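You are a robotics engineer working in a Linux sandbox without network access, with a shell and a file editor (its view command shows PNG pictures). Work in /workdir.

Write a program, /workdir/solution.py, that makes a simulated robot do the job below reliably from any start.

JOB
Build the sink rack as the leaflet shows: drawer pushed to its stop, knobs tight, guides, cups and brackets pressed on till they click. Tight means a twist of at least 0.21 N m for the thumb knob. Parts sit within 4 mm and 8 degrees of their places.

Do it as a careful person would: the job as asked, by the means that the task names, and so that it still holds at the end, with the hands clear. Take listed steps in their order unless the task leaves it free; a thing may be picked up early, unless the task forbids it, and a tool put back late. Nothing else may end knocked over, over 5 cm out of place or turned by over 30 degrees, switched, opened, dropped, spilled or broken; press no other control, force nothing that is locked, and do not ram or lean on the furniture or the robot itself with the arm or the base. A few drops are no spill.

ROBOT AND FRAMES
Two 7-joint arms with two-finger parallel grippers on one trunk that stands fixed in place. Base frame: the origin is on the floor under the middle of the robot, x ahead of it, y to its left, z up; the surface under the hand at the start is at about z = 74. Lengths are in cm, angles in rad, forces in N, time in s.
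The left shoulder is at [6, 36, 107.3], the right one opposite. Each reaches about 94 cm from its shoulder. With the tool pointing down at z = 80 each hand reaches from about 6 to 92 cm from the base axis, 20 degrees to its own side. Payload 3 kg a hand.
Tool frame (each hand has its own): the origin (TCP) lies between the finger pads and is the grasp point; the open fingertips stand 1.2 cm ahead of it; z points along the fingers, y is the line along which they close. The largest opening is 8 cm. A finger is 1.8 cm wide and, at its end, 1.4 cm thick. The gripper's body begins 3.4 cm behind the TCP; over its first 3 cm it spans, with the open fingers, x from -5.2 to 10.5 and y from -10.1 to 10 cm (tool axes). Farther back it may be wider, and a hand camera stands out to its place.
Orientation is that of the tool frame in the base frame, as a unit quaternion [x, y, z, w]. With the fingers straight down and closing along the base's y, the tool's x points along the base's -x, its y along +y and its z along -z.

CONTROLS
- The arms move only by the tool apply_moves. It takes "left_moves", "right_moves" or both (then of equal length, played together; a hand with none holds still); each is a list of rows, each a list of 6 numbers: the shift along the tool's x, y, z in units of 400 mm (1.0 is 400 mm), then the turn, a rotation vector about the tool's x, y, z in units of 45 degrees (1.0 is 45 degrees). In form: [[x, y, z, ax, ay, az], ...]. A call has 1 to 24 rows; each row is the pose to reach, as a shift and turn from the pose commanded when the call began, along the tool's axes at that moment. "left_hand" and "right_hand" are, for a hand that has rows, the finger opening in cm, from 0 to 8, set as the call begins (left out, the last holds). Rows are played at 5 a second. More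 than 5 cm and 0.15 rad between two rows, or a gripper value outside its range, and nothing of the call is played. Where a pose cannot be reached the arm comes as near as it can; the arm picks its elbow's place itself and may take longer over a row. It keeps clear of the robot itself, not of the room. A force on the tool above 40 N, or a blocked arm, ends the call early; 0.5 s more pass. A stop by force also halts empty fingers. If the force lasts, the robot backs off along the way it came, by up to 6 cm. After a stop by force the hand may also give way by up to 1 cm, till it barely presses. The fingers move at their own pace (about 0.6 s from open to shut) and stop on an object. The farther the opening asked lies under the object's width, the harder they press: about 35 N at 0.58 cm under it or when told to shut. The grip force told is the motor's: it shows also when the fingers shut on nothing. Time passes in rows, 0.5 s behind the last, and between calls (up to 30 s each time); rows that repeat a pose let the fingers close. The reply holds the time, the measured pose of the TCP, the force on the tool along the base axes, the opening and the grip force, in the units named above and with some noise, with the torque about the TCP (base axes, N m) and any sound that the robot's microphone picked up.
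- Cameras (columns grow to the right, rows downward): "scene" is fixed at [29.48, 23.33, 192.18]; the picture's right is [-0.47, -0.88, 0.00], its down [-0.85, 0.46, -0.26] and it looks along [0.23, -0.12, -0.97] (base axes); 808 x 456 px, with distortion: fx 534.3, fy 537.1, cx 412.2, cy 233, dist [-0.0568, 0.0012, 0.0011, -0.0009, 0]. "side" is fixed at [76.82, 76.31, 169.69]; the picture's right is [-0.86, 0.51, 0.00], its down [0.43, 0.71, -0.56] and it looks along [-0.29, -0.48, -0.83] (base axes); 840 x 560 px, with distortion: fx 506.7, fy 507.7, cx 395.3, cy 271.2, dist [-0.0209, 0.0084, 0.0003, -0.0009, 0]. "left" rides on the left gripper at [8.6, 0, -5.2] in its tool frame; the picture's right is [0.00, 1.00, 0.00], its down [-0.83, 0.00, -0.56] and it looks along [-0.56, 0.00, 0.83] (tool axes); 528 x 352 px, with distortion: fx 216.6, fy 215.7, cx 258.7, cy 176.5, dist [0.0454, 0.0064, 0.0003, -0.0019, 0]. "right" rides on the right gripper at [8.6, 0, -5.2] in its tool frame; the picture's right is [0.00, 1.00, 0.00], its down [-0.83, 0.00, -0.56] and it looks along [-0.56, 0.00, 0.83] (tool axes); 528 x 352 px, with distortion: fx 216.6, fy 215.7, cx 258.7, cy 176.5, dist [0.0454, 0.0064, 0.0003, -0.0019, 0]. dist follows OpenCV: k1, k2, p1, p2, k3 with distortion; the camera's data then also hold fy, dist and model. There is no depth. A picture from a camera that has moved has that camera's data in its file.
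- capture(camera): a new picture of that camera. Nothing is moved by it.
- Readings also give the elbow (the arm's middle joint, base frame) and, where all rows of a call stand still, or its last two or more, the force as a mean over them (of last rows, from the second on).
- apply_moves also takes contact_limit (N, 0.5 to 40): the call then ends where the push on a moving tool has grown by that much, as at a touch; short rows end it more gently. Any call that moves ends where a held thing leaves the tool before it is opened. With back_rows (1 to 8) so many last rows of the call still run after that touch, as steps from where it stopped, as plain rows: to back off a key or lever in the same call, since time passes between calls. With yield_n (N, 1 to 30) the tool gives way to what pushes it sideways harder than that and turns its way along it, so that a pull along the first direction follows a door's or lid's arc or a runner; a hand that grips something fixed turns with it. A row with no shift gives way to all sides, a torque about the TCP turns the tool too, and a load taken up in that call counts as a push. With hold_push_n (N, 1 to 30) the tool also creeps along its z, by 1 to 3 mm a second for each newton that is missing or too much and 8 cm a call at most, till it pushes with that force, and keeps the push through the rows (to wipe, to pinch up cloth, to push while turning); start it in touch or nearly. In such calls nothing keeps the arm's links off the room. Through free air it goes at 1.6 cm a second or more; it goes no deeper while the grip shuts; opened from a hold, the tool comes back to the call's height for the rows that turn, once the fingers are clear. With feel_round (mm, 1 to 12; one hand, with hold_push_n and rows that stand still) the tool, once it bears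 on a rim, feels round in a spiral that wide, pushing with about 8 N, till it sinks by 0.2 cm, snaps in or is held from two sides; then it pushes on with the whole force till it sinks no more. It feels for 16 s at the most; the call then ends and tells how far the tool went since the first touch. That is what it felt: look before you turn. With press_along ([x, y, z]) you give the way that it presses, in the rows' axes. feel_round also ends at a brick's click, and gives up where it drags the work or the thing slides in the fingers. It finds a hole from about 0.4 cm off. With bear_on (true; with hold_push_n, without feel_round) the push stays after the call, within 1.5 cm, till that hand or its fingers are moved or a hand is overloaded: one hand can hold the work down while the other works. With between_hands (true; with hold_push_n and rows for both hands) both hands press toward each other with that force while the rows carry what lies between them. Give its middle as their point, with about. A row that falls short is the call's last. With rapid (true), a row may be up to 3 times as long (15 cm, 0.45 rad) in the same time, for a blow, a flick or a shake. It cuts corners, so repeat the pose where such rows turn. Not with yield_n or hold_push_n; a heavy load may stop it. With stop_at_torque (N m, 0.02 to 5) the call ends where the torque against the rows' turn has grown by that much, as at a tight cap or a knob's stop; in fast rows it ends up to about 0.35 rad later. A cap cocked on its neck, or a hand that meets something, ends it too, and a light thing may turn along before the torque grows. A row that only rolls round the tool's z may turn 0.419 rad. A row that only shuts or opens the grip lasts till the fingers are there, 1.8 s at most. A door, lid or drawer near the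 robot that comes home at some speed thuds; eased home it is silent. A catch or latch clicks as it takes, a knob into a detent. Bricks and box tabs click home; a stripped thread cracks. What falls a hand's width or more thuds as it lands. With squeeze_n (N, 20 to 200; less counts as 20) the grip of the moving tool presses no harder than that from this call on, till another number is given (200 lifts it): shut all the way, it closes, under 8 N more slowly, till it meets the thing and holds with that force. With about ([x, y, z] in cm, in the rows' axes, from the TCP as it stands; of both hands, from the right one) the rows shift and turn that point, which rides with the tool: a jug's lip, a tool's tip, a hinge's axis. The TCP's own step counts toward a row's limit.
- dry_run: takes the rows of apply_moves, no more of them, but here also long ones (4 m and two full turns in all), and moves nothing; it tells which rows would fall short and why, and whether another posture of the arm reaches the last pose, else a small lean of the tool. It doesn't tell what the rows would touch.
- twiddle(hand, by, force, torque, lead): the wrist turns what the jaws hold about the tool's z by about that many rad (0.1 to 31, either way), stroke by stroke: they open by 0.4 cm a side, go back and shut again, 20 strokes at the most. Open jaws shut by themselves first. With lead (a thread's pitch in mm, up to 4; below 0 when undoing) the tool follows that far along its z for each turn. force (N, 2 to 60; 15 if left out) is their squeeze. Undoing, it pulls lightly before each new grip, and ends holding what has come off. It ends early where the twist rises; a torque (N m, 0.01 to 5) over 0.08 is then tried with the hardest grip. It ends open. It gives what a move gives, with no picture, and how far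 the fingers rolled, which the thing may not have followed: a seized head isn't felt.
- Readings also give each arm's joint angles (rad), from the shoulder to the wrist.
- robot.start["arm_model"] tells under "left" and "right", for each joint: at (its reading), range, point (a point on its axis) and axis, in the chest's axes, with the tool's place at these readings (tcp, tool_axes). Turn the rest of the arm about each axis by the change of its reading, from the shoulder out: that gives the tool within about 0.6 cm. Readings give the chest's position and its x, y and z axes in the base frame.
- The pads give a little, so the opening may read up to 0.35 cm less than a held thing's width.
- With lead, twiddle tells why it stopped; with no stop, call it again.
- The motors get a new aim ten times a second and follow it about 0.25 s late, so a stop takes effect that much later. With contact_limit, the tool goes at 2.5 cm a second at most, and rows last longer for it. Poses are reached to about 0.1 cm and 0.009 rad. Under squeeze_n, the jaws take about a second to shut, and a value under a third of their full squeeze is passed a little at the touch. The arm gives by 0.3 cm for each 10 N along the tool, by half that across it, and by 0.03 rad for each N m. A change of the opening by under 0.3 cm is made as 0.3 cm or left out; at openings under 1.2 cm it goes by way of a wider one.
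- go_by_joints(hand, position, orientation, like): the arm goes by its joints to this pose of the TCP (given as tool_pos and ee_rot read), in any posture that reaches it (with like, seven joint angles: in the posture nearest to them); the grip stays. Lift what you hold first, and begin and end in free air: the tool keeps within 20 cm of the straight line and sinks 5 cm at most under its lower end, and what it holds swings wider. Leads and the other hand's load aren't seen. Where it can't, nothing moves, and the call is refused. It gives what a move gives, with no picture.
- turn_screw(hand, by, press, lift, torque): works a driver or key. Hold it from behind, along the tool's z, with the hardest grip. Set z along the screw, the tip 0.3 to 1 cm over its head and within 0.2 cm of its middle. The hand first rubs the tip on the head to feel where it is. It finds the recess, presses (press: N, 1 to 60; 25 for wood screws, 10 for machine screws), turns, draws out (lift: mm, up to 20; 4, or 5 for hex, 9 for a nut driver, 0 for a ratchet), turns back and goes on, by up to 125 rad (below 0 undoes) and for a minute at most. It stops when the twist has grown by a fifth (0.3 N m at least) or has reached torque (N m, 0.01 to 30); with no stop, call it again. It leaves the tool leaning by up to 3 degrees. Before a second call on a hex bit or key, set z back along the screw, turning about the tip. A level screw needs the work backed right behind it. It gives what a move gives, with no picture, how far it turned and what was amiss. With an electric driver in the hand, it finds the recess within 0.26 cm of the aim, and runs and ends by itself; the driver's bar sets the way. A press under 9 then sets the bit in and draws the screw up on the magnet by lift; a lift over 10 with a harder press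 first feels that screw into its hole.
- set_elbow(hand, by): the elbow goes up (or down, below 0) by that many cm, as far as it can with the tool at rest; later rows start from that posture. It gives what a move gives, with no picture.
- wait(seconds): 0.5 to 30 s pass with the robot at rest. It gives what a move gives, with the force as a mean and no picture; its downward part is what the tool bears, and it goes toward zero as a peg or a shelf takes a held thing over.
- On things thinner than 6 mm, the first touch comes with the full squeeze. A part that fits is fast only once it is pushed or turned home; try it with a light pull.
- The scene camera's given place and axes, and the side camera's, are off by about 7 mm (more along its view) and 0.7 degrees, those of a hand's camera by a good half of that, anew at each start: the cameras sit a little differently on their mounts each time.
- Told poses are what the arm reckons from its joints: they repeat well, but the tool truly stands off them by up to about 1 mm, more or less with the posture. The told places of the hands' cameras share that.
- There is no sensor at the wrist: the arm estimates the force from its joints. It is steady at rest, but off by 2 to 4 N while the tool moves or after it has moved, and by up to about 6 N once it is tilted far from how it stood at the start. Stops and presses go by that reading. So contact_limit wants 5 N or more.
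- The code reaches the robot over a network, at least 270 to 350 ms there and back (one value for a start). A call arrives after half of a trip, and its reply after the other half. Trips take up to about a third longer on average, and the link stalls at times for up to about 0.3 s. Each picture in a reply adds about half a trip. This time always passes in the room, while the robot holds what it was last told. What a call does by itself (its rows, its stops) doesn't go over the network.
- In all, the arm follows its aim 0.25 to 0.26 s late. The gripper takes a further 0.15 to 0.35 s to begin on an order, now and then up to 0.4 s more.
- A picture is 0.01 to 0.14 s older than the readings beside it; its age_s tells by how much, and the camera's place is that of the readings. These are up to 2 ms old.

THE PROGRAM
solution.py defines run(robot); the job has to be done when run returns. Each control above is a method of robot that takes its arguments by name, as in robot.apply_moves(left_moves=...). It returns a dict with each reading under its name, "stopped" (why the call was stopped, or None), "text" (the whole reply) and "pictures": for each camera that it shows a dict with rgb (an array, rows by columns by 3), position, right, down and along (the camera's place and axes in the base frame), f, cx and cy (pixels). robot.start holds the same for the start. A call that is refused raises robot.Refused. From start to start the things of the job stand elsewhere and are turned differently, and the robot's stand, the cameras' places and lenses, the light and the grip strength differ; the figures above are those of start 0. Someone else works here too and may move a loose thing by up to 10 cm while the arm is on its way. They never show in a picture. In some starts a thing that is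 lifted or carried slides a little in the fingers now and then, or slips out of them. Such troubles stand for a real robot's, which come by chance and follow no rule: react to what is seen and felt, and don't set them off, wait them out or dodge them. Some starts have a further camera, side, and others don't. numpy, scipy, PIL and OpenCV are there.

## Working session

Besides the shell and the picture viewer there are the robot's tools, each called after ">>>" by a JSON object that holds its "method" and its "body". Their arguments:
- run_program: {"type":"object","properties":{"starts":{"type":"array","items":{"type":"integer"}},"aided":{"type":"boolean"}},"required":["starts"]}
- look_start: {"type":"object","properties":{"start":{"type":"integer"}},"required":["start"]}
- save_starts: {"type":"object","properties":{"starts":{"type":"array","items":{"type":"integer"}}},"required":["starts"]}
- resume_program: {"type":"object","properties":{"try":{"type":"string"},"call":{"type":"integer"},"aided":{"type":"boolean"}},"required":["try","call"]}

Start 0 reads:
clock: 0.0
left_tool_pos: [53.01, 34.04, 105.38]
left_ee_rot: [0.0, 1.0, 0.0, 0.0]
left_wrist_force: [0.0, 0.0, 0.0]
left_ft_torque: [0.0, 0.0, 0.0]
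left_width: 8.0
left_grasp_force: 0.1
left_joint angles: [0.017, -0.209, 0.023, 2.353, 0.005, 1.0, 0.037]
left_elbow: [7.52, 35.8, 139.89]
right_tool_pos: [65.86, -3.76, 106.03]
right_ee_rot: [0.0, 1.0, 0.0, 0.0]
right_wrist_force: [0.0, 0.0, 0.0]
right_ft_torque: [0.0, 0.0, 0.0]
right_width: 8.0
right_grasp_force: 0.0
right_joint angles: [0.414, 0.421, 0.099, 1.52, -0.044, 1.204, 0.518]
right_elbow: [24.29, -27.11, 132.79]
chest position: [-0.01, 0.01, 107.29]
chest axes: [[1.0, 0.0, 0.0], [0.0, 1.0, 0.0], [0.0, 0.0, 1.0]]
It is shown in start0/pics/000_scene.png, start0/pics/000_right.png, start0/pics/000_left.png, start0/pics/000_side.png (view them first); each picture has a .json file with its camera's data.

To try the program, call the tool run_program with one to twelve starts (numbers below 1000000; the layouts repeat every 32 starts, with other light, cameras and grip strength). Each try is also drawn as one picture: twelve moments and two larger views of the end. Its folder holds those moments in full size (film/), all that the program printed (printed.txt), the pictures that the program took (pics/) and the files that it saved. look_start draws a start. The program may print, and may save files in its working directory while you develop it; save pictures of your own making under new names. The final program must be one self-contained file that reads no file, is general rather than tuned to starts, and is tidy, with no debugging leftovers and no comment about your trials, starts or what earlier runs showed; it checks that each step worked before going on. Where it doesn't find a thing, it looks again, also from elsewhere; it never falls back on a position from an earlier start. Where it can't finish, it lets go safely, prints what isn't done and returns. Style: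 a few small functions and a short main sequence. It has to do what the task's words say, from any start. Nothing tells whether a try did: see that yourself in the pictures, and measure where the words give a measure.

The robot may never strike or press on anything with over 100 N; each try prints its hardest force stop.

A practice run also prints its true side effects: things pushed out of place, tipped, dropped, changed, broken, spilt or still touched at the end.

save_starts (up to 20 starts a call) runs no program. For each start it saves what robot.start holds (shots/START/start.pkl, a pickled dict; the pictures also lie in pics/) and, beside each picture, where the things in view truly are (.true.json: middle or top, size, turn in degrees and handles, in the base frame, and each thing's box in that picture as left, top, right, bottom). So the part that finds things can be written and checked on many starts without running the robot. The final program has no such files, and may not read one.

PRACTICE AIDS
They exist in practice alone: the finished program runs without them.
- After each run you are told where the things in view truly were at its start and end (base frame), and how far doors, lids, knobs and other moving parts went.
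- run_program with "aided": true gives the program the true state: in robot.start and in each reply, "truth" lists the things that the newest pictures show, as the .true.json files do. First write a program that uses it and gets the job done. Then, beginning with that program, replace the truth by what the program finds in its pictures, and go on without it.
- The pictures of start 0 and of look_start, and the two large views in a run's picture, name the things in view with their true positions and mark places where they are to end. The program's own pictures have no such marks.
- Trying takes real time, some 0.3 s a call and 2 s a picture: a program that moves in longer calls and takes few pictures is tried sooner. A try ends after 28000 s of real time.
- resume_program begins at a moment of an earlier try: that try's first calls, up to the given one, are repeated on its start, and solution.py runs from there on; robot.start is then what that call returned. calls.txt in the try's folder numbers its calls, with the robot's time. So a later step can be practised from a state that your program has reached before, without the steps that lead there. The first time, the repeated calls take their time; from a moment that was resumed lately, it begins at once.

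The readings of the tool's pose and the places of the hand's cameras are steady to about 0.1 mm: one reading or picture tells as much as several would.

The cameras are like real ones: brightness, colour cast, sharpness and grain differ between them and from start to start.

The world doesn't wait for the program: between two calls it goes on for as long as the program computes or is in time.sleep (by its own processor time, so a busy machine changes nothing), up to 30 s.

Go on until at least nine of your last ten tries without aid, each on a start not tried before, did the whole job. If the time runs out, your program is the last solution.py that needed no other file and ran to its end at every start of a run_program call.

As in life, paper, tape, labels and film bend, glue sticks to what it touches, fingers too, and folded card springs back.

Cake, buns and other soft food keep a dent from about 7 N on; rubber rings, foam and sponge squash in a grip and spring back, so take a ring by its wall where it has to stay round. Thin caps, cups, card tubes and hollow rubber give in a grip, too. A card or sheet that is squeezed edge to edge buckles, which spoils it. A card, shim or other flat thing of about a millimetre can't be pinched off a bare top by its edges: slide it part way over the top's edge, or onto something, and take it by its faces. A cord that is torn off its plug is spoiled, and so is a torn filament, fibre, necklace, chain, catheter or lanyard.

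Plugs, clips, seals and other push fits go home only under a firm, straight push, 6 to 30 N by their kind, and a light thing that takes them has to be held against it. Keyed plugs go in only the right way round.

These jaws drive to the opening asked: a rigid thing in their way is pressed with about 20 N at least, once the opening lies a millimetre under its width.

```bash
cd /workdir; ls -laR . | head -50; for f in start0/pics/*.json; do echo $f; cat $f; echo; done; nproc; free -g; python3 -c "import cv2, numpy, scipy; print(cv2.__version__, numpy.__version__, scipy.__version__)"
```

```text
.:
total 16
drwxr-xr-x  4 agent agent 4096 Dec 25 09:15 .
drwxr-xr-x 22 root  root  4096 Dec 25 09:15 ..
drwxr-xr-x  2 agent agent 4096 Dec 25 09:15 pics
drwxr-xr-x  3 agent agent 4096 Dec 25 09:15 start0

./pics:
total 8
drwxr-xr-x 2 agent agent 4096 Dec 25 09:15 .
drwxr-xr-x 4 agent agent 4096 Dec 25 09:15 ..

./start0:
total 12
drwxr-xr-x 3 agent agent 4096 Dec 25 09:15 .
drwxr-xr-x 4 agent agent 4096 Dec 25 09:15 ..
drwxr-xr-x 2 agent agent 4096 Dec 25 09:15 pics

./start0/pics:
total 1760
drwxr-xr-x 2 agent agent   4096 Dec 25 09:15 .
drwxr-xr-x 3 agent agent   4096 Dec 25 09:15 ..
-rw-r--r-- 1 agent agent    272 Jan  1  1970 000_left.json
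-rw-r--r-- 1 agent agent 305007 Jan  1  1970 000_left.png
-rw-r--r-- 1 agent agent    270 Jan  1  1970 000_right.json
-rw-r--r-- 1 agent agent 293816 Jan  1  1970 000_right.png
-rw-r--r-- 1 agent agent    276 Jan  1  1970 000_scene.json
-rw-r--r-- 1 agent agent 538153 Jan  1  1970 000_scene.png
-rw-r--r-- 1 agent agent    274 Jan  1  1970 000_side.json
-rw-r--r-- 1 agent agent 631776 Jan  1  1970 000_side.png
start0/pics/000_left.json
{"position": [44.38, 34.0, 110.62], "right": [-0.0013, 1.0, -0.0015], "down": [0.8274, 0.0019, 0.5616], "along": [0.5616, -0.0006, -0.8274], "f": 216.6, "cx": 258.7, "cy": 176.5, "fy": 215.7, "dist": [0.0454, 0.0064, 0.0003, -0.0019, 0], "model": "radial", "age_s": 0.026}
start0/pics/000_right.json
{"position": [57.12, -3.8, 111.25], "right": [-0.0019, 1.0, -0.0014], "down": [0.8271, 0.0023, 0.562], "along": [0.562, -0.0001, -0.8271], "f": 216.6, "cx": 258.7, "cy": 176.5, "fy": 215.7, "dist": [0.0454, 0.0064, 0.0003, -0.0019, 0], "model": "radial", "age_s": 0.034}
start0/pics/000_scene.json
{"position": [29.48, 23.33, 192.18], "right": [-0.4747, -0.8802, 0.0], "down": [-0.8507, 0.4588, -0.2565], "along": [0.2258, -0.1218, -0.9665], "f": 534.3, "cx": 412.2, "cy": 233.0, "fy": 537.1, "dist": [-0.0568, 0.0012, 0.0011, -0.0009, 0], "model": "radial", "age_s": 0.057}
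start0/pics/000_side.json
{"position": [76.82, 76.31, 169.69], "right": [-0.8576, 0.5143, 0.0], "down": [0.426, 0.7103, -0.5604], "along": [-0.2882, -0.4806, -0.8282], "f": 506.7, "cx": 395.3, "cy": 271.2, "fy": 507.7, "dist": [-0.0209, 0.0084, 0.0003, -0.0009, 0], "model": "radial", "age_s": 0.085}
2
               total        used        free      shared  buff/cache   available
Mem:               3           0           3           0           0           3
Swap:              0           0           0
4.12.0 2.3.5 1.16.1
```

View /workdir/start0/pics/000_scene.png

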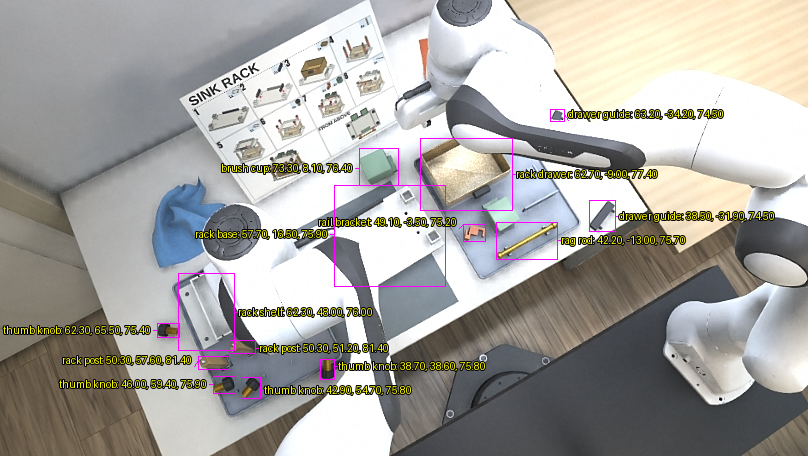

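View /workdir/start0/pics/000_side.png

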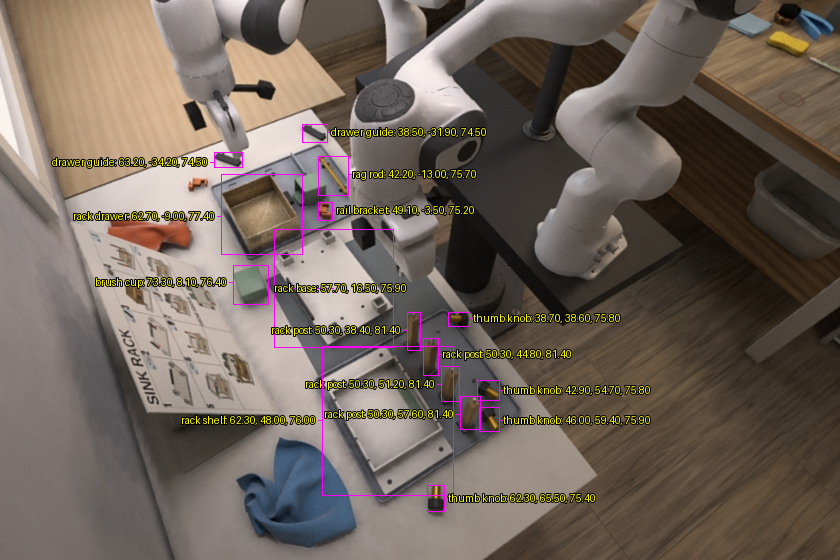

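View /workdir/start0/pics/000_left.png

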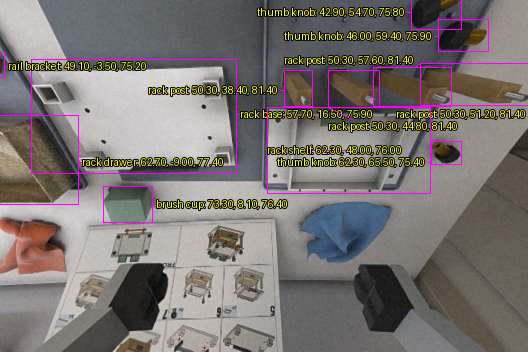

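View /workdir/start0/pics/000_right.png

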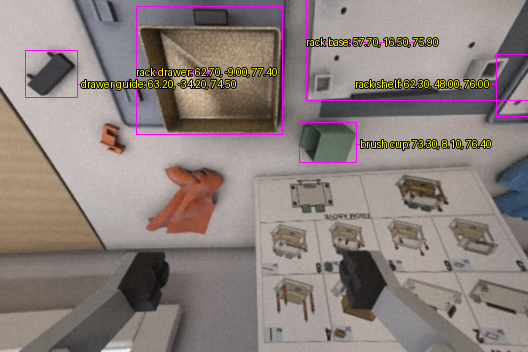

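>>> {"method": "save_starts", "body": {"starts": [0,1,2,3,4,5,6,7,8,9,10,11,12,13,14,15]}}

```text
shots/0: start.pkl, pics/000_scene.true.json, pics/000_right.true.json, pics/000_left.true.json, pics/000_side.true.json
shots/1: start.pkl, pics/000_scene.true.json, pics/000_right.true.json, pics/000_left.true.json, pics/000_side.true.json
shots/2: start.pkl, pics/000_scene.true.json, pics/000_right.true.json, pics/000_left.true.json, pics/000_side.true.json
shots/3: start.pkl, pics/000_scene.true.json, pics/000_right.true.json, pics/000_left.true.json, pics/000_side.true.json
shots/4: start.pkl, pics/000_scene.true.json, pics/000_right.true.json, pics/000_left.true.json, pics/000_side.true.json
shots/5: start.pkl, pics/000_scene.true.json, pics/000_right.true.json, pics/000_left.true.json, pics/000_side.true.json
shots/6: start.pkl, pics/000_scene.true.json, pics/000_right.true.json, pics/000_left.true.json, pics/000_side.true.json
shots/7: start.pkl, pics/000_scene.true.json, pics/000_right.true.json, pics/000_left.true.json, pics/000_side.true.json
shots/8: start.pkl, pics/000_scene.true.json, pics/000_right.true.json, pics/000_left.true.json, pics/000_side.true.json
shots/9: start.pkl, pics/000_scene.true.json, pics/000_right.true.json, pics/000_left.true.json, pics/000_side.true.json
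shots/10: start.pkl, pics/000_scene.true.json, pics/000_right.true.json, pics/000_left.true.json, pics/000_side.true.json
shots/11: start.pkl, pics/000_scene.true.json, pics/000_right.true.json, pics/000_left.true.json, pics/000_side.true.json
shots/12: start.pkl, pics/000_scene.true.json, pics/000_right.true.json, pics/000_left.true.json, pics/000_side.true.json
shots/13: start.pkl, pics/000_scene.true.json, pics/000_right.true.json, pics/000_left.true.json, pics/000_side.true.json
shots/14: start.pkl, pics/000_scene.true.json, pics/000_right.true.json, pics/000_left.true.json, pics/000_side.true.json
shots/15: start.pkl, pics/000_scene.true.json, pics/000_right.true.json, pics/000_left.true.json, pics/000_side.true.json
```

>>> {"method": "save_starts", "body": {"starts": [16,17,18,19,20,21,22,23,24,25,26,27,28,29,30,31]}}

```text
shots/16: start.pkl, pics/000_scene.true.json, pics/000_right.true.json, pics/000_left.true.json, pics/000_side.true.json
shots/17: start.pkl, pics/000_scene.true.json, pics/000_right.true.json, pics/000_left.true.json, pics/000_side.true.json
shots/18: start.pkl, pics/000_scene.true.json, pics/000_right.true.json, pics/000_left.true.json, pics/000_side.true.json
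shots/19: start.pkl, pics/000_scene.true.json, pics/000_right.true.json, pics/000_left.true.json, pics/000_side.true.json
shots/20: start.pkl, pics/000_scene.true.json, pics/000_right.true.json, pics/000_left.true.json, pics/000_side.true.json
shots/21: start.pkl, pics/000_scene.true.json, pics/000_right.true.json, pics/000_left.true.json, pics/000_side.true.json
shots/22: start.pkl, pics/000_scene.true.json, pics/000_right.true.json, pics/000_left.true.json, pics/000_side.true.json
shots/23: start.pkl, pics/000_scene.true.json, pics/000_right.true.json, pics/000_left.true.json, pics/000_side.true.json
shots/24: start.pkl, pics/000_scene.true.json, pics/000_right.true.json, pics/000_left.true.json, pics/000_side.true.json
shots/25: start.pkl, pics/000_scene.true.json, pics/000_right.true.json, pics/000_left.true.json, pics/000_side.true.json
shots/26: start.pkl, pics/000_scene.true.json, pics/000_right.true.json, pics/000_left.true.json, pics/000_side.true.json
shots/27: start.pkl, pics/000_scene.true.json, pics/000_right.true.json, pics/000_left.true.json, pics/000_side.true.json
shots/28: start.pkl, pics/000_scene.true.json, pics/000_right.true.json, pics/000_left.true.json, pics/000_side.true.json
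shots/29: start.pkl, pics/000_scene.true.json, pics/000_right.true.json, pics/000_left.true.json, pics/000_side.true.json
shots/30: start.pkl, pics/000_scene.true.json, pics/000_right.true.json, pics/000_left.true.json, pics/000_side.true.json
shots/31: start.pkl, pics/000_scene.true.json, pics/000_right.true.json, pics/000_left.true.json, pics/000_side.true.json
```

```bash
cd /workdir; ls -R shots/0; cat shots/0/pics/000_scene.true.json; echo; python3 -c "
import pickle
d=pickle.load(open('shots/0/start.pkl','rb'))
for k,v in d.items():
    if k=='pictures':
        for c,p in v.items(): print(c,{a:(b if a!='rgb' else b.shape) for a,b in p.items()})
    else: print(k,':',v)
"
```

```text
shots/0:
pics
start.pkl

shots/0/pics:
000_left.json
000_left.png
000_left.true.json
000_right.json
000_right.png
000_right.true.json
000_scene.json
000_scene.png
000_scene.true.json
000_side.json
000_side.png
000_side.true.json
{"time_s": 0.0, "things": [{"name": "rack base", "centre": [57.7, 16.5, 75.9], "size": [25.2, 16.2, 3.8], "yaw": -87.0, "tilt": 0, "foot_top_z": [74.0, 77.8], "box": [334, 185, 445, 286]}, {"name": "rack drawer", "centre": [62.7, -9.0, 77.4], "size": [16.5, 14.6, 6.0], "yaw": -90.0, "tilt": 0, "foot_top_z": [74.4, 80.4], "box": [420, 138, 512, 210]}, {"name": "rack post", "centre": [50.3, 57.6, 81.4], "size": [1.6, 1.6, 14.1], "yaw": -90.0, "tilt": 0, "foot_top_z": [74.4, 88.5], "box": [198, 356, 229, 369]}, {"name": "rack post", "centre": [50.3, 51.2, 81.4], "size": [1.6, 1.6, 14.1], "yaw": -90.0, "tilt": 0, "foot_top_z": [74.4, 88.5], "box": [229, 340, 255, 353]}, {"name": "rack post", "centre": [50.3, 44.8, 81.4], "size": [1.6, 1.6, 14.1], "yaw": -90.0, "tilt": 0, "foot_top_z": [74.4, 88.5]}, {"name": "rack post", "centre": [50.3, 38.4, 81.4], "size": [1.6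, 1.6, 14.1], "yaw": -90.0, "tilt": 0, "foot_top_z": [74.4, 88.5]}, {"name": "rack shelf", "centre": [62.3, 48.0, 76.0], "size": [25.0, 14.6, 3.2], "yaw": -90.0, "tilt": 0, "foot_top_z": [74.4, 77.6], "box": [178, 273, 234, 350]}, {"name": "rag rod", "centre": [42.2, -13.0, 75.7], "size": [15.4, 1.5, 1.5], "yaw": -90.0, "tilt": 9, "foot_top_z": [74.8, 76.6], "box": [496, 222, 557, 259]}, {"name": "drawer guide", "centre": [63.2, -34.2, 74.5], "size": [1.0, 7.6, 2.8], "yaw": 34.0, "tilt": 90, "foot_top_z": [74.0, 75.0], "box": [550, 109, 564, 121]}, {"name": "drawer guide", "centre": [38.5, -31.9, 74.5], "size": [1.0, 7.6, 2.8], "yaw": 21.0, "tilt": 90, "foot_top_z": [74.0, 75.0], "box": [589, 200, 615, 231]}, {"name": "thumb knob", "centre": [62.3, 65.5, 75.4], "size": [2.8, 2.8, 3.8], "yaw": 144.0, "tilt": 90, "foot_top_z": [73.7, 77.1], "box": [157, 323, 179, 337]}, {"name": "thumb knob", "centre": [46.0, 59.4, 75.9], "size": [2.8, 2.8, 3.8], "yaw": -95.0, "tilt": 92, "foot_top_z": [74.4, 77.3], "box": [213, 376, 235, 393]}, {"name": "thumb knob", "centre": [42.9, 54.7, 75.8], "size": [2.8, 2.8, 3.8], "yaw": -156.0, "tilt": 90, "foot_top_z": [73.9, 77.7], "box": [241, 377, 260, 398]}, {"name": "thumb knob", "centre": [38.7, 38.6, 75.8], "size": [2.8, 2.8, 3.8], "yaw": 159.0, "tilt": 103, "foot_top_z": [74.0, 77.6], "box": [320, 359, 334, 379]}, {"name": "brush cup", "centre": [73.3, 8.1, 76.4], "size": [5.6, 5.4, 7.0], "yaw": -6.0, "tilt": 81, "foot_top_z": [73.2, 79.7], "box": [359, 148, 398, 185]}, {"name": "rail bracket", "centre": [49.1, -3.5, 75.2], "size": [1.8, 4.3, 3.4], "yaw": -130.0, "tilt": 90, "foot_top_z": [74.1, 76.3], "box": [463, 224, 485, 241]}]}
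stopped : None
text : clock: 0.0
left_tool_pos: [53.01, 34.04, 105.38]
left_ee_rot: [0.0, 1.0, 0.0, 0.0]
left_wrist_force: [0.0, 0.0, 0.0]
left_ft_torque: [0.0, 0.0, 0.0]
left_width: 8.0
left_grasp_force: 0.1
left_joint angles: [0.017, -0.209, 0.023, 2.353, 0.005, 1.0, 0.037]
left_elbow: [7.52, 35.8, 139.89]
right_tool_pos: [65.86, -3.76, 106.03]
right_ee_rot: [0.0, 1.0, 0.0, 0.0]
right_wrist_force: [0.0, 0.0, 0.0]
right_ft_torque: [0.0, 0.0, 0.0]
right_width: 8.0
right_grasp_force: 0.0
right_joint angles: [0.414, 0.421, 0.099, 1.52, -0.044, 1.204, 0.518]
right_elbow: [24.29, -27.11, 132.79]
chest position: [-0.01, 0.01, 107.29]
chest axes: [[1.0, 0.0, 0.0], [0.0, 1.0, 0.0], [0.0, 0.0, 1.0]]
clock : 0.0
left_tool_pos : [53.01, 34.04, 105.38]
left_ee_rot : [0.0, 1.0, 0.0, 0.0]
left_wrist_force : [0.0, 0.0, 0.0]
left_ft_torque : [0.0, 0.0, 0.0]
left_width : 8.0
left_grasp_force : 0.1
left_joint angles : [0.017, -0.209, 0.023, 2.353, 0.005, 1.0, 0.037]
left_elbow : [7.52, 35.8, 139.89]
right_tool_pos : [65.86, -3.76, 106.03]
right_ee_rot : [0.0, 1.0, 0.0, 0.0]
right_wrist_force : [0.0, 0.0, 0.0]
right_ft_torque : [0.0, 0.0, 0.0]
right_width : 8.0
right_grasp_force : 0.0
right_joint angles : [0.414, 0.421, 0.099, 1.52, -0.044, 1.204, 0.518]
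right_elbow : [24.29, -27.11, 132.79]
chest position : [-0.01, 0.01, 107.29]
chest axes : [[1.0, 0.0, 0.0], [0.0, 1.0, 0.0], [0.0, 0.0, 1.0]]
scene {'position': array([ 29.48,  23.33, 192.18]), 'right': array([-0.4747, -0.8802,  0.    ]), 'down': array([-0.8507,  0.4588, -0.2565]), 'along': array([ 0.2258, -0.1218, -0.9665]), 'f': 534.3, 'cx': 412.2, 'cy': 233.0, 'fy': 537.1, 'dist': array([-0.0568,  0.0012,  0.0011, -0.0009,  0.    ]), 'model': 'radial', 'age_s': 0.057, 'rgb': (456, 808, 3)}
right {'position': array([ 57.12,  -3.8 , 111.25]), 'right': array([-0.0019,  1.    , -0.0014]), 'down': array([0.8271, 0.0023, 0.562 ]), 'along': array([ 5.620e-01, -1.000e-04, -8.271e-01]), 'f': 216.6, 'cx': 258.7, 'cy': 176.5, 'fy': 215.7, 'dist': array([ 0.0454,  0.0064,  0.0003, -0.0019,  0.    ]), 'model': 'radial', 'age_s': 0.034, 'rgb': (352, 528, 3)}
left {'position': array([ 44.38,  34.  , 110.62]), 'right': array([-0.0013,  1.    , -0.0015]), 'down': array([0.8274, 0.0019, 0.5616]), 'along': array([ 5.616e-01, -6.000e-04, -8.274e-01]), 'f': 216.6, 'cx': 258.7, 'cy': 176.5, 'fy': 215.7, 'dist': array([ 0.0454,  0.0064,  0.0003, -0.0019,  0.    ]), 'model': 'radial', 'age_s': 0.026, 'rgb': (352, 528, 3)}
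side {'position': array([ 76.82,  76.31, 169.69]), 'right': array([-0.8576,  0.5143,  0.    ]), 'down': array([ 0.426 ,  0.7103, -0.5604]), 'along': array([-0.2882, -0.4806, -0.8282]), 'f': 506.7, 'cx': 395.3, 'cy': 271.2, 'fy': 507.7, 'dist': array([-0.0209,  0.0084,  0.0003, -0.0009,  0.    ]), 'model': 'radial', 'age_s': 0.085, 'rgb': (560, 840, 3)}
arm_model : {'left': {'at': [0.0178, -0.20926, 0.02304, 2.35183, 0.00541, 0.99938, 0.037], 'range': [[-2.86234, 2.86234], [-1.72788, 1.72788], [-2.86234, 2.86234], [0.10472, 3.03687], [-2.86234, 2.86234], [-0.57596, 3.12414], [-3.64774, 2.07694]], 'point': [[6.0, 36.0, 0.0], [6.0, 36.0, 0.0], [-0.56, 36.12, 30.91], [7.5, 35.78, 32.62], [44.23, 34.37, 18.78], [44.23, 34.37, 18.78], [53.02, 34.04, 8.07]], 'axis': [[0.0, 0.0, -1.0], [0.0178, 0.9998, 0.0], [0.2076, -0.0037, -0.9782], [0.0403, 0.9992, 0.0048], [-0.8403, 0.0313, 0.5412], [0.0373, 0.9993, 0.0002], [0.0004, -0.0002, 1.0]], 'slides': [False, False, False, False, False, False, False], 'tcp': [53.01, 34.04, -1.93], 'tool_axes': [[-1.0, 0.0004, 0.0004], [0.0004, 1.0, 0.0002], [-0.0004, 0.0002, -1.0]]}, 'right': {'at': [0.41329, 0.41975, 0.09896, 1.52018, -0.04311, 1.20375, 0.51871], 'range': [[-2.86234, 2.86234], [-1.72788, 1.72788], [-2.86234, 2.86234], [0.10472, 3.03687], [-2.86234, 2.86234], [-0.57596, 3.12414], [-3.64774, 2.07694]], 'point': [[6.0, -36.0, 0.0], [6.0, -36.0, 0.0], [17.79, -30.83, 28.86], [24.33, -27.07, 25.51], [58.19, -8.12, 19.43], [58.19, -8.12, 19.43], [65.84, -3.76, 8.73]], 'axis': [[0.0, 0.0, 1.0], [-0.4017, 0.9158, 0.0], [0.3733, 0.1637, 0.9132], [-0.4823, 0.8751, 0.0403], [0.8104, 0.4632, -0.3588], [-0.4962, 0.8682, 0.0001], [0.0, 0.0001, -1.0]], 'slides': [False, False, False, False, False, False, False], 'tcp': [65.84, -3.75, -1.27], 'tool_axes':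 [[-1.0, -0.0006, 0.0], [-0.0006, 1.0, 0.0001], [0.0, 0.0001, -1.0]]}}
```

```bash
cd /workdir; python3 -c "
import json,glob,pickle
for s in range(32):
    d=pickle.load(open(f'shots/{s}/start.pkl','rb'))
    print('==',s,list(d['pictures'].keys()),d['left_tool_pos'],d['right_tool_pos'],d['chest position'], d['pictures']['scene']['position'])
    t=json.load(open(f'shots/{s}/pics/000_scene.true.json'))
    if s<6:
      for x in t['things']: print('  ',{k:v for k,v in x.items() if k!='box'})
"
mkdir -p v; python3 -c "
import cv2,numpy as np
ims=[cv2.imread(f'/workdir/shots/{s}/pics/000_scene.png') for s in range(32)]
print([i.shape for i in ims])
for k in range(4):
    g=ims[k*8:k*8+8]
    cv2.imwrite(f'/workdir/v/sc{k}.png',np.vstack([np.hstack(g[i:i+2]) for i in range(0,8,2)]))
"
```

```text
== 0 ['scene', 'right', 'left', 'side'] [53.01, 34.04, 105.38] [65.86, -3.76, 106.03] [-0.01, 0.01, 107.29] [ 29.48  23.33 192.18]
   {'name': 'rack base', 'centre': [57.7, 16.5, 75.9], 'size': [25.2, 16.2, 3.8], 'yaw': -87.0, 'tilt': 0, 'foot_top_z': [74.0, 77.8]}
   {'name': 'rack drawer', 'centre': [62.7, -9.0, 77.4], 'size': [16.5, 14.6, 6.0], 'yaw': -90.0, 'tilt': 0, 'foot_top_z': [74.4, 80.4]}
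   {'name': 'rack post', 'centre': [50.3, 57.6, 81.4], 'size': [1.6, 1.6, 14.1], 'yaw': -90.0, 'tilt': 0, 'foot_top_z': [74.4, 88.5]}
   {'name': 'rack post', 'centre': [50.3, 51.2, 81.4], 'size': [1.6, 1.6, 14.1], 'yaw': -90.0, 'tilt': 0, 'foot_top_z': [74.4, 88.5]}
   {'name': 'rack post', 'centre': [50.3, 44.8, 81.4], 'size': [1.6, 1.6, 14.1], 'yaw': -90.0, 'tilt': 0, 'foot_top_z': [74.4, 88.5]}
   {'name': 'rack post', 'centre': [50.3, 38.4, 81.4], 'size': [1.6, 1.6, 14.1], 'yaw': -90.0, 'tilt': 0, 'foot_top_z': [74.4, 88.5]}
   {'name': 'rack shelf', 'centre': [62.3, 48.0, 76.0], 'size': [25.0, 14.6, 3.2], 'yaw': -90.0, 'tilt': 0, 'foot_top_z': [74.4, 77.6]}
   {'name': 'rag rod', 'centre': [42.2, -13.0, 75.7], 'size': [15.4, 1.5, 1.5], 'yaw': -90.0, 'tilt': 9, 'foot_top_z': [74.8, 76.6]}
   {'name': 'drawer guide', 'centre': [63.2, -34.2, 74.5], 'size': [1.0, 7.6, 2.8], 'yaw': 34.0, 'tilt': 90, 'foot_top_z': [74.0, 75.0]}
   {'name': 'drawer guide', 'centre': [38.5, -31.9, 74.5], 'size': [1.0, 7.6, 2.8], 'yaw': 21.0, 'tilt': 90, 'foot_top_z': [74.0, 75.0]}
   {'name': 'thumb knob', 'centre': [62.3, 65.5, 75.4], 'size': [2.8, 2.8, 3.8], 'yaw': 144.0, 'tilt': 90, 'foot_top_z': [73.7, 77.1]}
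   {'name': 'thumb knob', 'centre': [46.0, 59.4, 75.9], 'size': [2.8, 2.8, 3.8], 'yaw': -95.0, 'tilt': 92, 'foot_top_z': [74.4, 77.3]}
   {'name': 'thumb knob', 'centre': [42.9, 54.7, 75.8], 'size': [2.8, 2.8, 3.8], 'yaw': -156.0, 'tilt': 90, 'foot_top_z': [73.9, 77.7]}
   {'name': 'thumb knob', 'centre': [38.7, 38.6, 75.8], 'size': [2.8, 2.8, 3.8], 'yaw': 159.0, 'tilt': 103, 'foot_top_z': [74.0, 77.6]}
   {'name': 'brush cup', 'centre': [73.3, 8.1, 76.4], 'size': [5.6, 5.4, 7.0], 'yaw': -6.0, 'tilt': 81, 'foot_top_z': [73.2, 79.7]}
   {'name': 'rail bracket', 'centre': [49.1, -3.5, 75.2], 'size': [1.8, 4.3, 3.4], 'yaw': -130.0, 'tilt': 90, 'foot_top_z': [74.1, 76.3]}
== 1 ['scene', 'right', 'left', 'side'] [53.05, 23.86, 103.32] [58.78, -25.73, 98.96] [0.02, 0.0, 107.29] [ 68.25  30.25 229.8 ]
   {'name': 'rack base', 'centre': [55.1, 2.6, 75.9], 'size': [25.2, 16.2, 3.8], 'yaw': -95.0, 'tilt': 0, 'foot_top_z': [74.0, 77.8]}
   {'name': 'rack drawer', 'centre': [57.7, -24.0, 77.4], 'size': [16.5, 14.6, 6.0], 'yaw': -90.0, 'tilt': 0, 'foot_top_z': [74.4, 80.4]}
   {'name': 'rack post', 'centre': [45.3, 42.6, 81.4], 'size': [1.6, 1.6, 14.1], 'yaw': -90.0, 'tilt': 0, 'foot_top_z': [74.4, 88.5]}
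   {'name': 'rack post', 'centre': [45.3, 36.2, 81.4], 'size': [1.6, 1.6, 14.1], 'yaw': -90.0, 'tilt': 0, 'foot_top_z': [74.4, 88.5]}
   {'name': 'rack post', 'centre': [45.3, 29.8, 81.4], 'size': [1.6, 1.6, 14.1], 'yaw': -90.0, 'tilt': 0, 'foot_top_z': [74.4, 88.5]}
   {'name': 'rack post', 'centre': [45.3, 23.4, 81.4], 'size': [1.6, 1.6, 14.1], 'yaw': -90.0, 'tilt': 0, 'foot_top_z': [74.4, 88.5]}
   {'name': 'rack shelf', 'centre': [57.3, 33.0, 76.0], 'size': [25.0, 14.6, 3.2], 'yaw': -90.0, 'tilt': 0, 'foot_top_z': [74.4, 77.6]}
   {'name': 'rag rod', 'centre': [44.6, -36.0, 75.4], 'size': [15.4, 1.5, 1.5], 'yaw': -88.0, 'tilt': 11, 'foot_top_z': [74.2, 76.6]}
   {'name': 'drawer guide', 'centre': [70.0, -32.7, 74.5], 'size': [1.0, 7.6, 2.8], 'yaw': -35.0, 'tilt': 90, 'foot_top_z': [74.0, 75.0]}
   {'name': 'drawer guide', 'centre': [70.9, -23.0, 74.5], 'size': [1.0, 7.6, 2.8], 'yaw': 157.0, 'tilt': 90, 'foot_top_z': [74.0, 75.0]}
   {'name': 'thumb knob', 'centre': [31.5, 30.9, 75.4], 'size': [2.8, 2.8, 3.8], 'yaw': 179.0, 'tilt': 90, 'foot_top_z': [73.6, 77.1]}
   {'name': 'thumb knob', 'centre': [41.6, 55.9, 75.4], 'size': [2.8, 2.8, 3.8], 'yaw': 79.0, 'tilt': 90, 'foot_top_z': [73.7, 77.1]}
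   {'name': 'thumb knob', 'centre': [42.3, 41.9, 75.8], 'size': [2.8, 2.8, 3.8], 'yaw': -30.0, 'tilt': 90, 'foot_top_z': [74.0, 77.5]}
   {'name': 'thumb knob', 'centre': [36.4, 4.2, 75.4], 'size': [2.8, 2.8, 3.8], 'yaw': -33.0, 'tilt': 90, 'foot_top_z': [74.0, 76.8]}
   {'name': 'brush cup', 'centre': [38.8, -9.7, 76.4], 'size': [5.6, 5.4, 7.0], 'yaw': 150.0, 'tilt': 81, 'foot_top_z': [73.2, 79.7]}
   {'name': 'rail bracket', 'centre': [51.6, -43.4, 74.8], 'size': [1.8, 4.3, 3.4], 'yaw': 147.0, 'tilt': 90, 'foot_top_z': [73.7, 75.9]}
== 2 ['scene', 'right', 'left', 'side'] [53.69, 19.9, 108.31] [62.69, -21.62, 101.76] [0.01, 0.01, 107.29] [ 88.31  34.16 190.51]
   {'name': 'rack base', 'centre': [68.9, 5.5, 75.9], 'size': [25.2, 16.2, 3.8], 'yaw': -85.0, 'tilt': 0, 'foot_top_z': [74.0, 77.8]}
   {'name': 'rack drawer', 'centre': [72.7, -19.0, 77.4], 'size': [16.5, 14.6, 6.0], 'yaw': -90.0, 'tilt': 0, 'foot_top_z': [74.4, 80.4]}
   {'name': 'rack post', 'centre': [60.3, 47.6, 81.4], 'size': [1.6, 1.6, 14.1], 'yaw': -90.0, 'tilt': 0, 'foot_top_z': [74.4, 88.5]}
   {'name': 'rack post', 'centre': [60.3, 41.2, 81.4], 'size': [1.6, 1.6, 14.1], 'yaw': -90.0, 'tilt': 0, 'foot_top_z': [74.4, 88.5]}
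   {'name': 'rack post', 'centre': [60.3, 34.8, 81.4], 'size': [1.6, 1.6, 14.1], 'yaw': -90.0, 'tilt': 0, 'foot_top_z': [74.4, 88.5]}
   {'name': 'rack post', 'centre': [60.3, 28.4, 81.4], 'size': [1.6, 1.6, 14.1], 'yaw': -90.0, 'tilt': 0, 'foot_top_z': [74.4, 88.5]}
   {'name': 'rack shelf', 'centre': [72.3, 38.0, 76.0], 'size': [25.0, 14.6, 3.2], 'yaw': -90.0, 'tilt': 0, 'foot_top_z': [74.4, 77.6]}
   {'name': 'rag rod', 'centre': [46.7, -14.1, 74.8], 'size': [15.4, 1.5, 1.5], 'yaw': 87.0, 'tilt': 151, 'foot_top_z': [73.7, 75.8]}
   {'name': 'drawer guide', 'centre': [58.6, -44.9, 74.5], 'size': [1.0, 7.6, 2.8], 'yaw': 46.0, 'tilt': 90, 'foot_top_z': [74.0, 75.0]}
   {'name': 'drawer guide', 'centre': [73.3, -44.9, 74.5], 'size': [1.0, 7.6, 2.8], 'yaw': 110.0, 'tilt': 90, 'foot_top_z': [74.0, 75.0]}
   {'name': 'thumb knob', 'centre': [64.8, 60.6, 75.4], 'size': [2.8, 2.8, 3.8], 'yaw': 79.0, 'tilt': 90, 'foot_top_z': [73.6, 77.1]}
   {'name': 'thumb knob', 'centre': [52.3, 46.8, 75.8], 'size': [2.8, 2.8, 3.8], 'yaw': -177.0, 'tilt': 90, 'foot_top_z': [73.8, 77.8]}
   {'name': 'thumb knob', 'centre': [84.2, 29.1, 75.4], 'size': [2.8, 2.8, 3.8], 'yaw': 148.0, 'tilt': 90, 'foot_top_z': [73.6, 77.1]}
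   {'name': 'thumb knob', 'centre': [55.2, 8.5, 75.4], 'size': [2.8, 2.8, 3.8], 'yaw': 144.0, 'tilt': 90, 'foot_top_z': [73.6, 77.2]}
   {'name': 'brush cup', 'centre': [58.4, -13.6, 77.9], 'size': [5.6, 5.4, 7.0], 'yaw': -90.0, 'tilt': 0, 'foot_top_z': [74.4, 81.4]}
   {'name': 'rail bracket', 'centre': [44.9, -35.2, 74.8], 'size': [1.8, 4.3, 3.4], 'yaw': -114.0, 'tilt': 90, 'foot_top_z': [73.7, 75.9]}
== 3 ['scene', 'right', 'left', 'side'] [50.83, 30.5, 105.99] [64.83, -17.3, 105.49] [0.02, -0.01, 107.3] [-10.23 109.92 158.35]
   {'name': 'rack base', 'centre': [58.7, 8.4, 75.9], 'size': [25.2, 16.2, 3.8], 'yaw': -87.0, 'tilt': 0, 'foot_top_z': [74.0, 77.8]}
   {'name': 'rack drawer', 'centre': [62.7, -19.0, 77.4], 'size': [16.5, 14.6, 6.0], 'yaw': -90.0, 'tilt': 0, 'foot_top_z': [74.4, 80.4]}
   {'name': 'rack post', 'centre': [51.5, 47.8, 81.4], 'size': [1.6, 1.6, 14.1], 'yaw': -87.0, 'tilt': 0, 'foot_top_z': [74.4, 88.5]}
   {'name': 'rack post', 'centre': [51.8, 41.4, 81.4], 'size': [1.6, 1.6, 14.1], 'yaw': -87.0, 'tilt': 0, 'foot_top_z': [74.4, 88.5]}
   {'name': 'rack post', 'centre': [52.1, 35.0, 81.4], 'size': [1.6, 1.6, 14.1], 'yaw': -87.0, 'tilt': 0, 'foot_top_z': [74.4, 88.5]}
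   {'name': 'rack post', 'centre': [52.5, 28.6, 81.4], 'size': [1.6, 1.6, 14.1], 'yaw': -87.0, 'tilt': 0, 'foot_top_z': [74.4, 88.5]}
   {'name': 'rack shelf', 'centre': [63.9, 38.9, 76.0], 'size': [25.0, 14.6, 3.2], 'yaw': -87.0, 'tilt': 0, 'foot_top_z': [74.4, 77.6]}
   {'name': 'rag rod', 'centre': [37.4, -20.1, 74.7], 'size': [15.4, 1.5, 1.5], 'yaw': 88.0, 'tilt': 124, 'foot_top_z': [73.7, 75.8]}
   {'name': 'drawer guide', 'centre': [54.8, -44.3, 74.5], 'size': [1.0, 7.6, 2.8], 'yaw': 37.0, 'tilt': 90, 'foot_top_z': [74.0, 75.0]}
   {'name': 'drawer guide', 'centre': [41.2, -43.4, 74.5], 'size': [1.0, 7.6, 2.8], 'yaw': -36.0, 'tilt': 90, 'foot_top_z': [74.0, 75.0]}
   {'name': 'thumb knob', 'centre': [35.8, 35.3, 75.4], 'size': [2.8, 2.8, 3.8], 'yaw': 157.0, 'tilt': 90, 'foot_top_z': [73.6, 77.1]}
   {'name': 'thumb knob', 'centre': [55.3, 56.3, 75.3], 'size': [2.8, 2.8, 3.8], 'yaw': -38.0, 'tilt': 75, 'foot_top_z': [73.4, 77.1]}
   {'name': 'thumb knob', 'centre': [43.3, 35.3, 75.8], 'size': [2.8, 2.8, 3.8], 'yaw': 12.0, 'tilt': 90, 'foot_top_z': [74.4, 77.2]}
   {'name': 'thumb knob', 'centre': [44.9, 8.9, 75.4], 'size': [2.8, 2.8, 3.8], 'yaw': -93.0, 'tilt': 90, 'foot_top_z': [73.5, 77.3]}
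   {'name': 'brush cup', 'centre': [42.7, -3.9, 76.4], 'size': [5.6, 5.4, 7.0], 'yaw': 0.0, 'tilt': 81, 'foot_top_z': [73.2, 79.7]}
   {'name': 'rail bracket', 'centre': [67.5, -44.4, 74.8], 'size': [1.8, 4.3, 3.4], 'yaw': -75.0, 'tilt': 90, 'foot_top_z': [73.7, 75.9]}
== 4 ['scene', 'right', 'left', 'side'] [56.79, 33.58, 106.14] [40.85, -4.11, 105.7] [0.01, 0.0, 107.31] [ 16.09 -16.05 193.56]
   {'name': 'rack base', 'centre': [60.9, 12.5, 75.9], 'size': [25.2, 16.2, 3.8], 'yaw': -97.0, 'tilt': 0, 'foot_top_z': [74.0, 77.8]}
   {'name': 'rack drawer', 'centre': [62.7, -14.0, 77.4], 'size': [16.5, 14.6, 6.0], 'yaw': -90.0, 'tilt': 0, 'foot_top_z': [74.4, 80.4]}
   {'name': 'rack post', 'centre': [50.3, 52.6, 81.4], 'size': [1.6, 1.6, 14.1], 'yaw': -90.0, 'tilt': 0, 'foot_top_z': [74.4, 88.5]}
   {'name': 'rack post', 'centre': [50.3, 46.2, 81.4], 'size': [1.6, 1.6, 14.1], 'yaw': -90.0, 'tilt': 0, 'foot_top_z': [74.4, 88.5]}
   {'name': 'rack post', 'centre': [50.3, 39.8, 81.4], 'size': [1.6, 1.6, 14.1], 'yaw': -90.0, 'tilt': 0, 'foot_top_z': [74.4, 88.5]}
   {'name': 'rack post', 'centre': [50.3, 33.4, 81.4], 'size': [1.6, 1.6, 14.1], 'yaw': -90.0, 'tilt': 0, 'foot_top_z': [74.4, 88.5]}
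   {'name': 'rack shelf', 'centre': [62.3, 43.0, 76.0], 'size': [25.0, 14.6, 3.2], 'yaw': -90.0, 'tilt': 0, 'foot_top_z': [74.4, 77.6]}
   {'name': 'rag rod', 'centre': [40.6, -23.3, 75.1], 'size': [15.4, 1.5, 1.5], 'yaw': 91.0, 'tilt': 52, 'foot_top_z': [74.1, 76.2]}
   {'name': 'drawer guide', 'centre': [75.7, -29.4, 74.5], 'size': [1.0, 7.6, 2.8], 'yaw': -8.0, 'tilt': 90, 'foot_top_z': [74.0, 75.0]}
   {'name': 'drawer guide', 'centre': [53.5, -36.9, 74.5], 'size': [1.0, 7.6, 2.8], 'yaw': -113.0, 'tilt': 90, 'foot_top_z': [74.0, 75.0]}
   {'name': 'thumb knob', 'centre': [50.3, 65.7, 75.4], 'size': [2.8, 2.8, 3.8], 'yaw': 138.0, 'tilt': 90, 'foot_top_z': [73.9, 76.9]}
   {'name': 'thumb knob', 'centre': [44.2, 44.3, 75.8], 'size': [2.8, 2.8, 3.8], 'yaw': -144.0, 'tilt': 90, 'foot_top_z': [74.0, 77.5]}
   {'name': 'thumb knob', 'centre': [36.2, 47.2, 75.4], 'size': [2.8, 2.8, 3.8], 'yaw': -170.0, 'tilt': 90, 'foot_top_z': [73.5, 77.3]}
   {'name': 'thumb knob', 'centre': [44.9, 16.4, 75.4], 'size': [2.8, 2.8, 3.8], 'yaw': 162.0, 'tilt': 90, 'foot_top_z': [73.6, 77.3]}
   {'name': 'brush cup', 'centre': [70.3, -41.2, 76.4], 'size': [5.6, 5.4, 7.0], 'yaw': -145.0, 'tilt': 81, 'foot_top_z': [73.2, 79.7]}
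   {'name': 'rail bracket', 'centre': [74.5, -13.3, 74.8], 'size': [1.8, 4.3, 3.4], 'yaw': 84.0, 'tilt': 90, 'foot_top_z': [73.7, 75.9]}
== 5 ['scene', 'right', 'left', 'side'] [53.52, 17.76, 105.99] [56.17, -35.88, 104.49] [0.01, 0.02, 107.29] [ 91.36 -15.95 190.97]
   {'name': 'rack base', 'centre': [70.7, -4.1, 75.9], 'size': [25.2, 16.2, 3.8], 'yaw': -83.0, 'tilt': 0, 'foot_top_z': [74.0, 77.8]}
   {'name': 'rack drawer', 'centre': [77.7, -29.0, 77.4], 'size': [16.5, 14.6, 6.0], 'yaw': -90.0, 'tilt': 0, 'foot_top_z': [74.4, 80.4]}
   {'name': 'rack post', 'centre': [63.0, 35.7, 81.4], 'size': [1.6, 1.6, 14.1], 'yaw': -90.0, 'tilt': 0, 'foot_top_z': [74.4, 88.5]}
   {'name': 'rack post', 'centre': [62.9, 29.3, 81.4], 'size': [1.6, 1.6, 14.1], 'yaw': -90.0, 'tilt': 0, 'foot_top_z': [74.4, 88.5]}
   {'name': 'rack post', 'centre': [62.9, 22.9, 81.4], 'size': [1.6, 1.6, 14.1], 'yaw': -90.0, 'tilt': 0, 'foot_top_z': [74.4, 88.5]}
   {'name': 'rack post', 'centre': [62.9, 16.5, 81.4], 'size': [1.6, 1.6, 14.1], 'yaw': -90.0, 'tilt': 0, 'foot_top_z': [74.4, 88.5]}
   {'name': 'rack shelf', 'centre': [74.9, 26.1, 76.0], 'size': [25.0, 14.6, 3.2], 'yaw': -90.0, 'tilt': 0, 'foot_top_z': [74.4, 77.6]}
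   {'name': 'rag rod', 'centre': [60.5, -39.4, 75.5], 'size': [15.4, 1.5, 1.5], 'yaw': 65.0, 'tilt': 35, 'foot_top_z': [74.1, 76.9]}
   {'name': 'drawer guide', 'centre': [81.2, -45.5, 75.8], 'size': [1.0, 7.6, 2.8], 'yaw': -90.0, 'tilt': 0, 'foot_top_z': [74.4, 77.2]}
   {'name': 'drawer guide', 'centre': [51.9, -37.5, 74.5], 'size': [1.0, 7.6, 2.8], 'yaw': 179.0, 'tilt': 90, 'foot_top_z': [74.0, 75.0]}
   {'name': 'thumb knob', 'centre': [71.3, 45.8, 75.4], 'size': [2.8, 2.8, 3.8], 'yaw': 84.0, 'tilt': 90, 'foot_top_z': [73.6, 77.1]}
   {'name': 'thumb knob', 'centre': [53.0, 28.4, 75.9], 'size': [2.8, 2.8, 3.8], 'yaw': -25.0, 'tilt': 92, 'foot_top_z': [74.4, 77.3]}
   {'name': 'thumb knob', 'centre': [59.8, 41.5, 75.4], 'size': [2.8, 2.8, 3.8], 'yaw': 88.0, 'tilt': 90, 'foot_top_z': [73.4, 77.3]}
   {'name': 'thumb knob', 'centre': [53.6, -2.7, 75.4], 'size': [2.8, 2.8, 3.8], 'yaw': 152.0, 'tilt': 90, 'foot_top_z': [73.8, 77.1]}
   {'name': 'brush cup', 'centre': [53.9, -12.8, 76.4], 'size': [5.6, 5.4, 7.0], 'yaw': 29.0, 'tilt': 81, 'foot_top_z': [73.2, 79.7]}
   {'name': 'rail bracket', 'centre': [52.6, -46.1, 74.8], 'size': [1.8, 4.3, 3.4], 'yaw': -88.0, 'tilt': 90, 'foot_top_z': [73.7, 75.9]}
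== 6 ['scene', 'right', 'left', 'side'] [51.01, 27.41, 108.12] [60.07, -24.85, 99.6] [-0.0, -0.03, 107.31] [ 13.53  38.92 224.93]
== 7 ['scene', 'right', 'left', 'side'] [58.55, 33.66, 100.8] [60.87, -19.37, 108.37] [0.0, -0.01, 107.28] [ 33.41 -30.62 187.04]
== 8 ['scene', 'right', 'left', 'side'] [51.53, 30.11, 99.07] [53.52, -9.19, 104.81] [0.02, -0.0, 107.31] [ 41.59  46.85 188.41]
== 9 ['scene', 'right', 'left', 'side'] [52.98, 34.71, 101.45] [51.38, -13.39, 101.0] [0.01, -0.01, 107.29] [ 87.76  -1.37 194.44]
== 10 ['scene', 'right', 'left', 'side'] [50.76, 33.58, 98.06] [55.25, -20.48, 98.27] [-0.01, 0.01, 107.31] [ 72.86  27.21 189.22]
== 11 ['scene', 'right', 'left', 'side'] [45.16, 28.02, 98.23] [63.87, -17.23, 104.38] [-0.02, 0.0, 107.29] [ 36.48  37.28 192.62]
== 12 ['scene', 'right', 'left', 'side'] [63.87, 15.98, 103.47] [60.44, -23.66, 99.45] [-0.01, -0.0, 107.3] [ 19.09   3.59 187.84]
== 13 ['scene', 'right', 'left', 'side'] [43.97, 38.04, 102.06] [59.31, -12.35, 100.33] [-0.0, -0.01, 107.29] [ 74.7   22.54 191.46]
== 14 ['scene', 'right', 'left', 'side'] [55.59, 30.54, 100.88] [58.55, -20.21, 108.89] [-0.01, 0.01, 107.3] [ 13.34  49.34 220.45]
== 15 ['scene', 'right', 'left', 'side'] [60.79, 24.44, 98.97] [60.29, -21.84, 100.49] [0.0, -0.01, 107.3] [ 29.6   93.07 148.84]
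== 16 ['scene', 'right', 'left', 'side'] [45.74, 33.55, 107.51] [59.94, -12.65, 106.91] [0.0, 0.0, 107.32] [ 50.43  47.05 191.88]
== 17 ['scene', 'right', 'left', 'side'] [45.97, 39.34, 104.01] [52.07, -9.78, 106.02] [0.02, 0.01, 107.3] [ 37.14  32.82 189.68]
== 18 ['scene', 'right', 'left', 'side'] [47.33, 25.12, 98.48] [58.66, -28.58, 102.75] [0.02, -0.01, 107.3] [ 14.45 -45.24 219.81]
== 19 ['scene', 'right', 'left', 'side'] [61.21, 26.14, 99.93] [59.99, -16.9, 103.11] [0.01, -0.0, 107.29] [ 71.65  62.85 220.89]
== 20 ['scene', 'right', 'left', 'side'] [52.42, 29.52, 99.55] [55.91, -13.13, 107.79] [0.0, -0.01, 107.31] [ 79.47 -14.25 189.  ]
== 21 ['scene', 'right', 'left', 'side'] [51.34, 19.97, 103.16] [55.35, -20.02, 104.16] [0.0, 0.01, 107.29] [ 48.45  32.54 193.57]
== 22 ['scene', 'right', 'left', 'side'] [51.0, 27.8, 105.84] [59.88, -18.86, 106.13] [0.01, -0.01, 107.3] [ 34.75  36.65 191.33]
== 23 ['scene', 'right', 'left', 'side'] [62.62, 23.77, 102.39] [50.13, -23.38, 98.72] [0.01, -0.0, 107.3] [ 93.12  17.   224.98]
== 24 ['scene', 'right', 'left', 'side'] [52.22, 24.47, 101.0] [51.18, -19.78, 103.68] [0.01, 0.02, 107.28] [ 69.39  12.93 230.1 ]
== 25 ['scene', 'right', 'left', 'side'] [51.83, 35.58, 103.02] [60.59, -13.83, 105.18] [0.01, 0.01, 107.29] [ 83.25  34.9  196.74]
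== 26 ['scene', 'right', 'left', 'side'] [58.07, 20.94, 100.69] [51.19, -19.36, 98.45] [-0.01, -0.0, 107.3] [ 29.39 -31.32 189.15]
== 27 ['scene', 'right', 'left', 'side'] [50.3, 42.5, 99.65] [48.36, -4.04, 103.63] [-0.0, 0.01, 107.3] [ 91.99  15.59 227.84]
== 28 ['scene', 'right', 'left', 'side'] [54.93, 26.03, 104.39] [63.89, -28.14, 105.39] [-0.0, -0.01, 107.31] [ 89.85  15.91 191.91]
== 29 ['scene', 'right', 'left', 'side'] [63.71, 27.69, 100.84] [64.36, -14.01, 104.49] [0.02, -0.02, 107.32] [  6.64 -20.98 215.69]
== 30 ['scene', 'right', 'left', 'side'] [50.72, 23.6, 99.46] [59.17, -32.88, 101.47] [0.0, -0.02, 107.29] [ 83.69  31.12 220.79]
== 31 ['scene', 'right', 'left', 'side'] [53.23, 15.88, 105.18] [50.56, -27.88, 100.97] [-0.01, -0.0, 107.3] [ 96.82  24.38 218.77]
[(456, 808, 3), (456, 808, 3), (456, 808, 3), (456, 808, 3), (456, 808, 3), (456, 808, 3), (456, 808, 3), (456, 808, 3), (456, 808, 3), (456, 808, 3), (456, 808, 3), (456, 808, 3), (456, 808, 3), (456, 808, 3), (456, 808, 3), (456, 808, 3), (456, 808, 3), (456, 808, 3), (456, 808, 3), (456, 808, 3), (456, 808, 3), (456, 808, 3), (456, 808, 3), (456, 808, 3), (456, 808, 3), (456, 808, 3), (456, 808, 3), (456, 808, 3), (456, 808, 3), (456, 808, 3), (456, 808, 3), (456, 808, 3)]
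```

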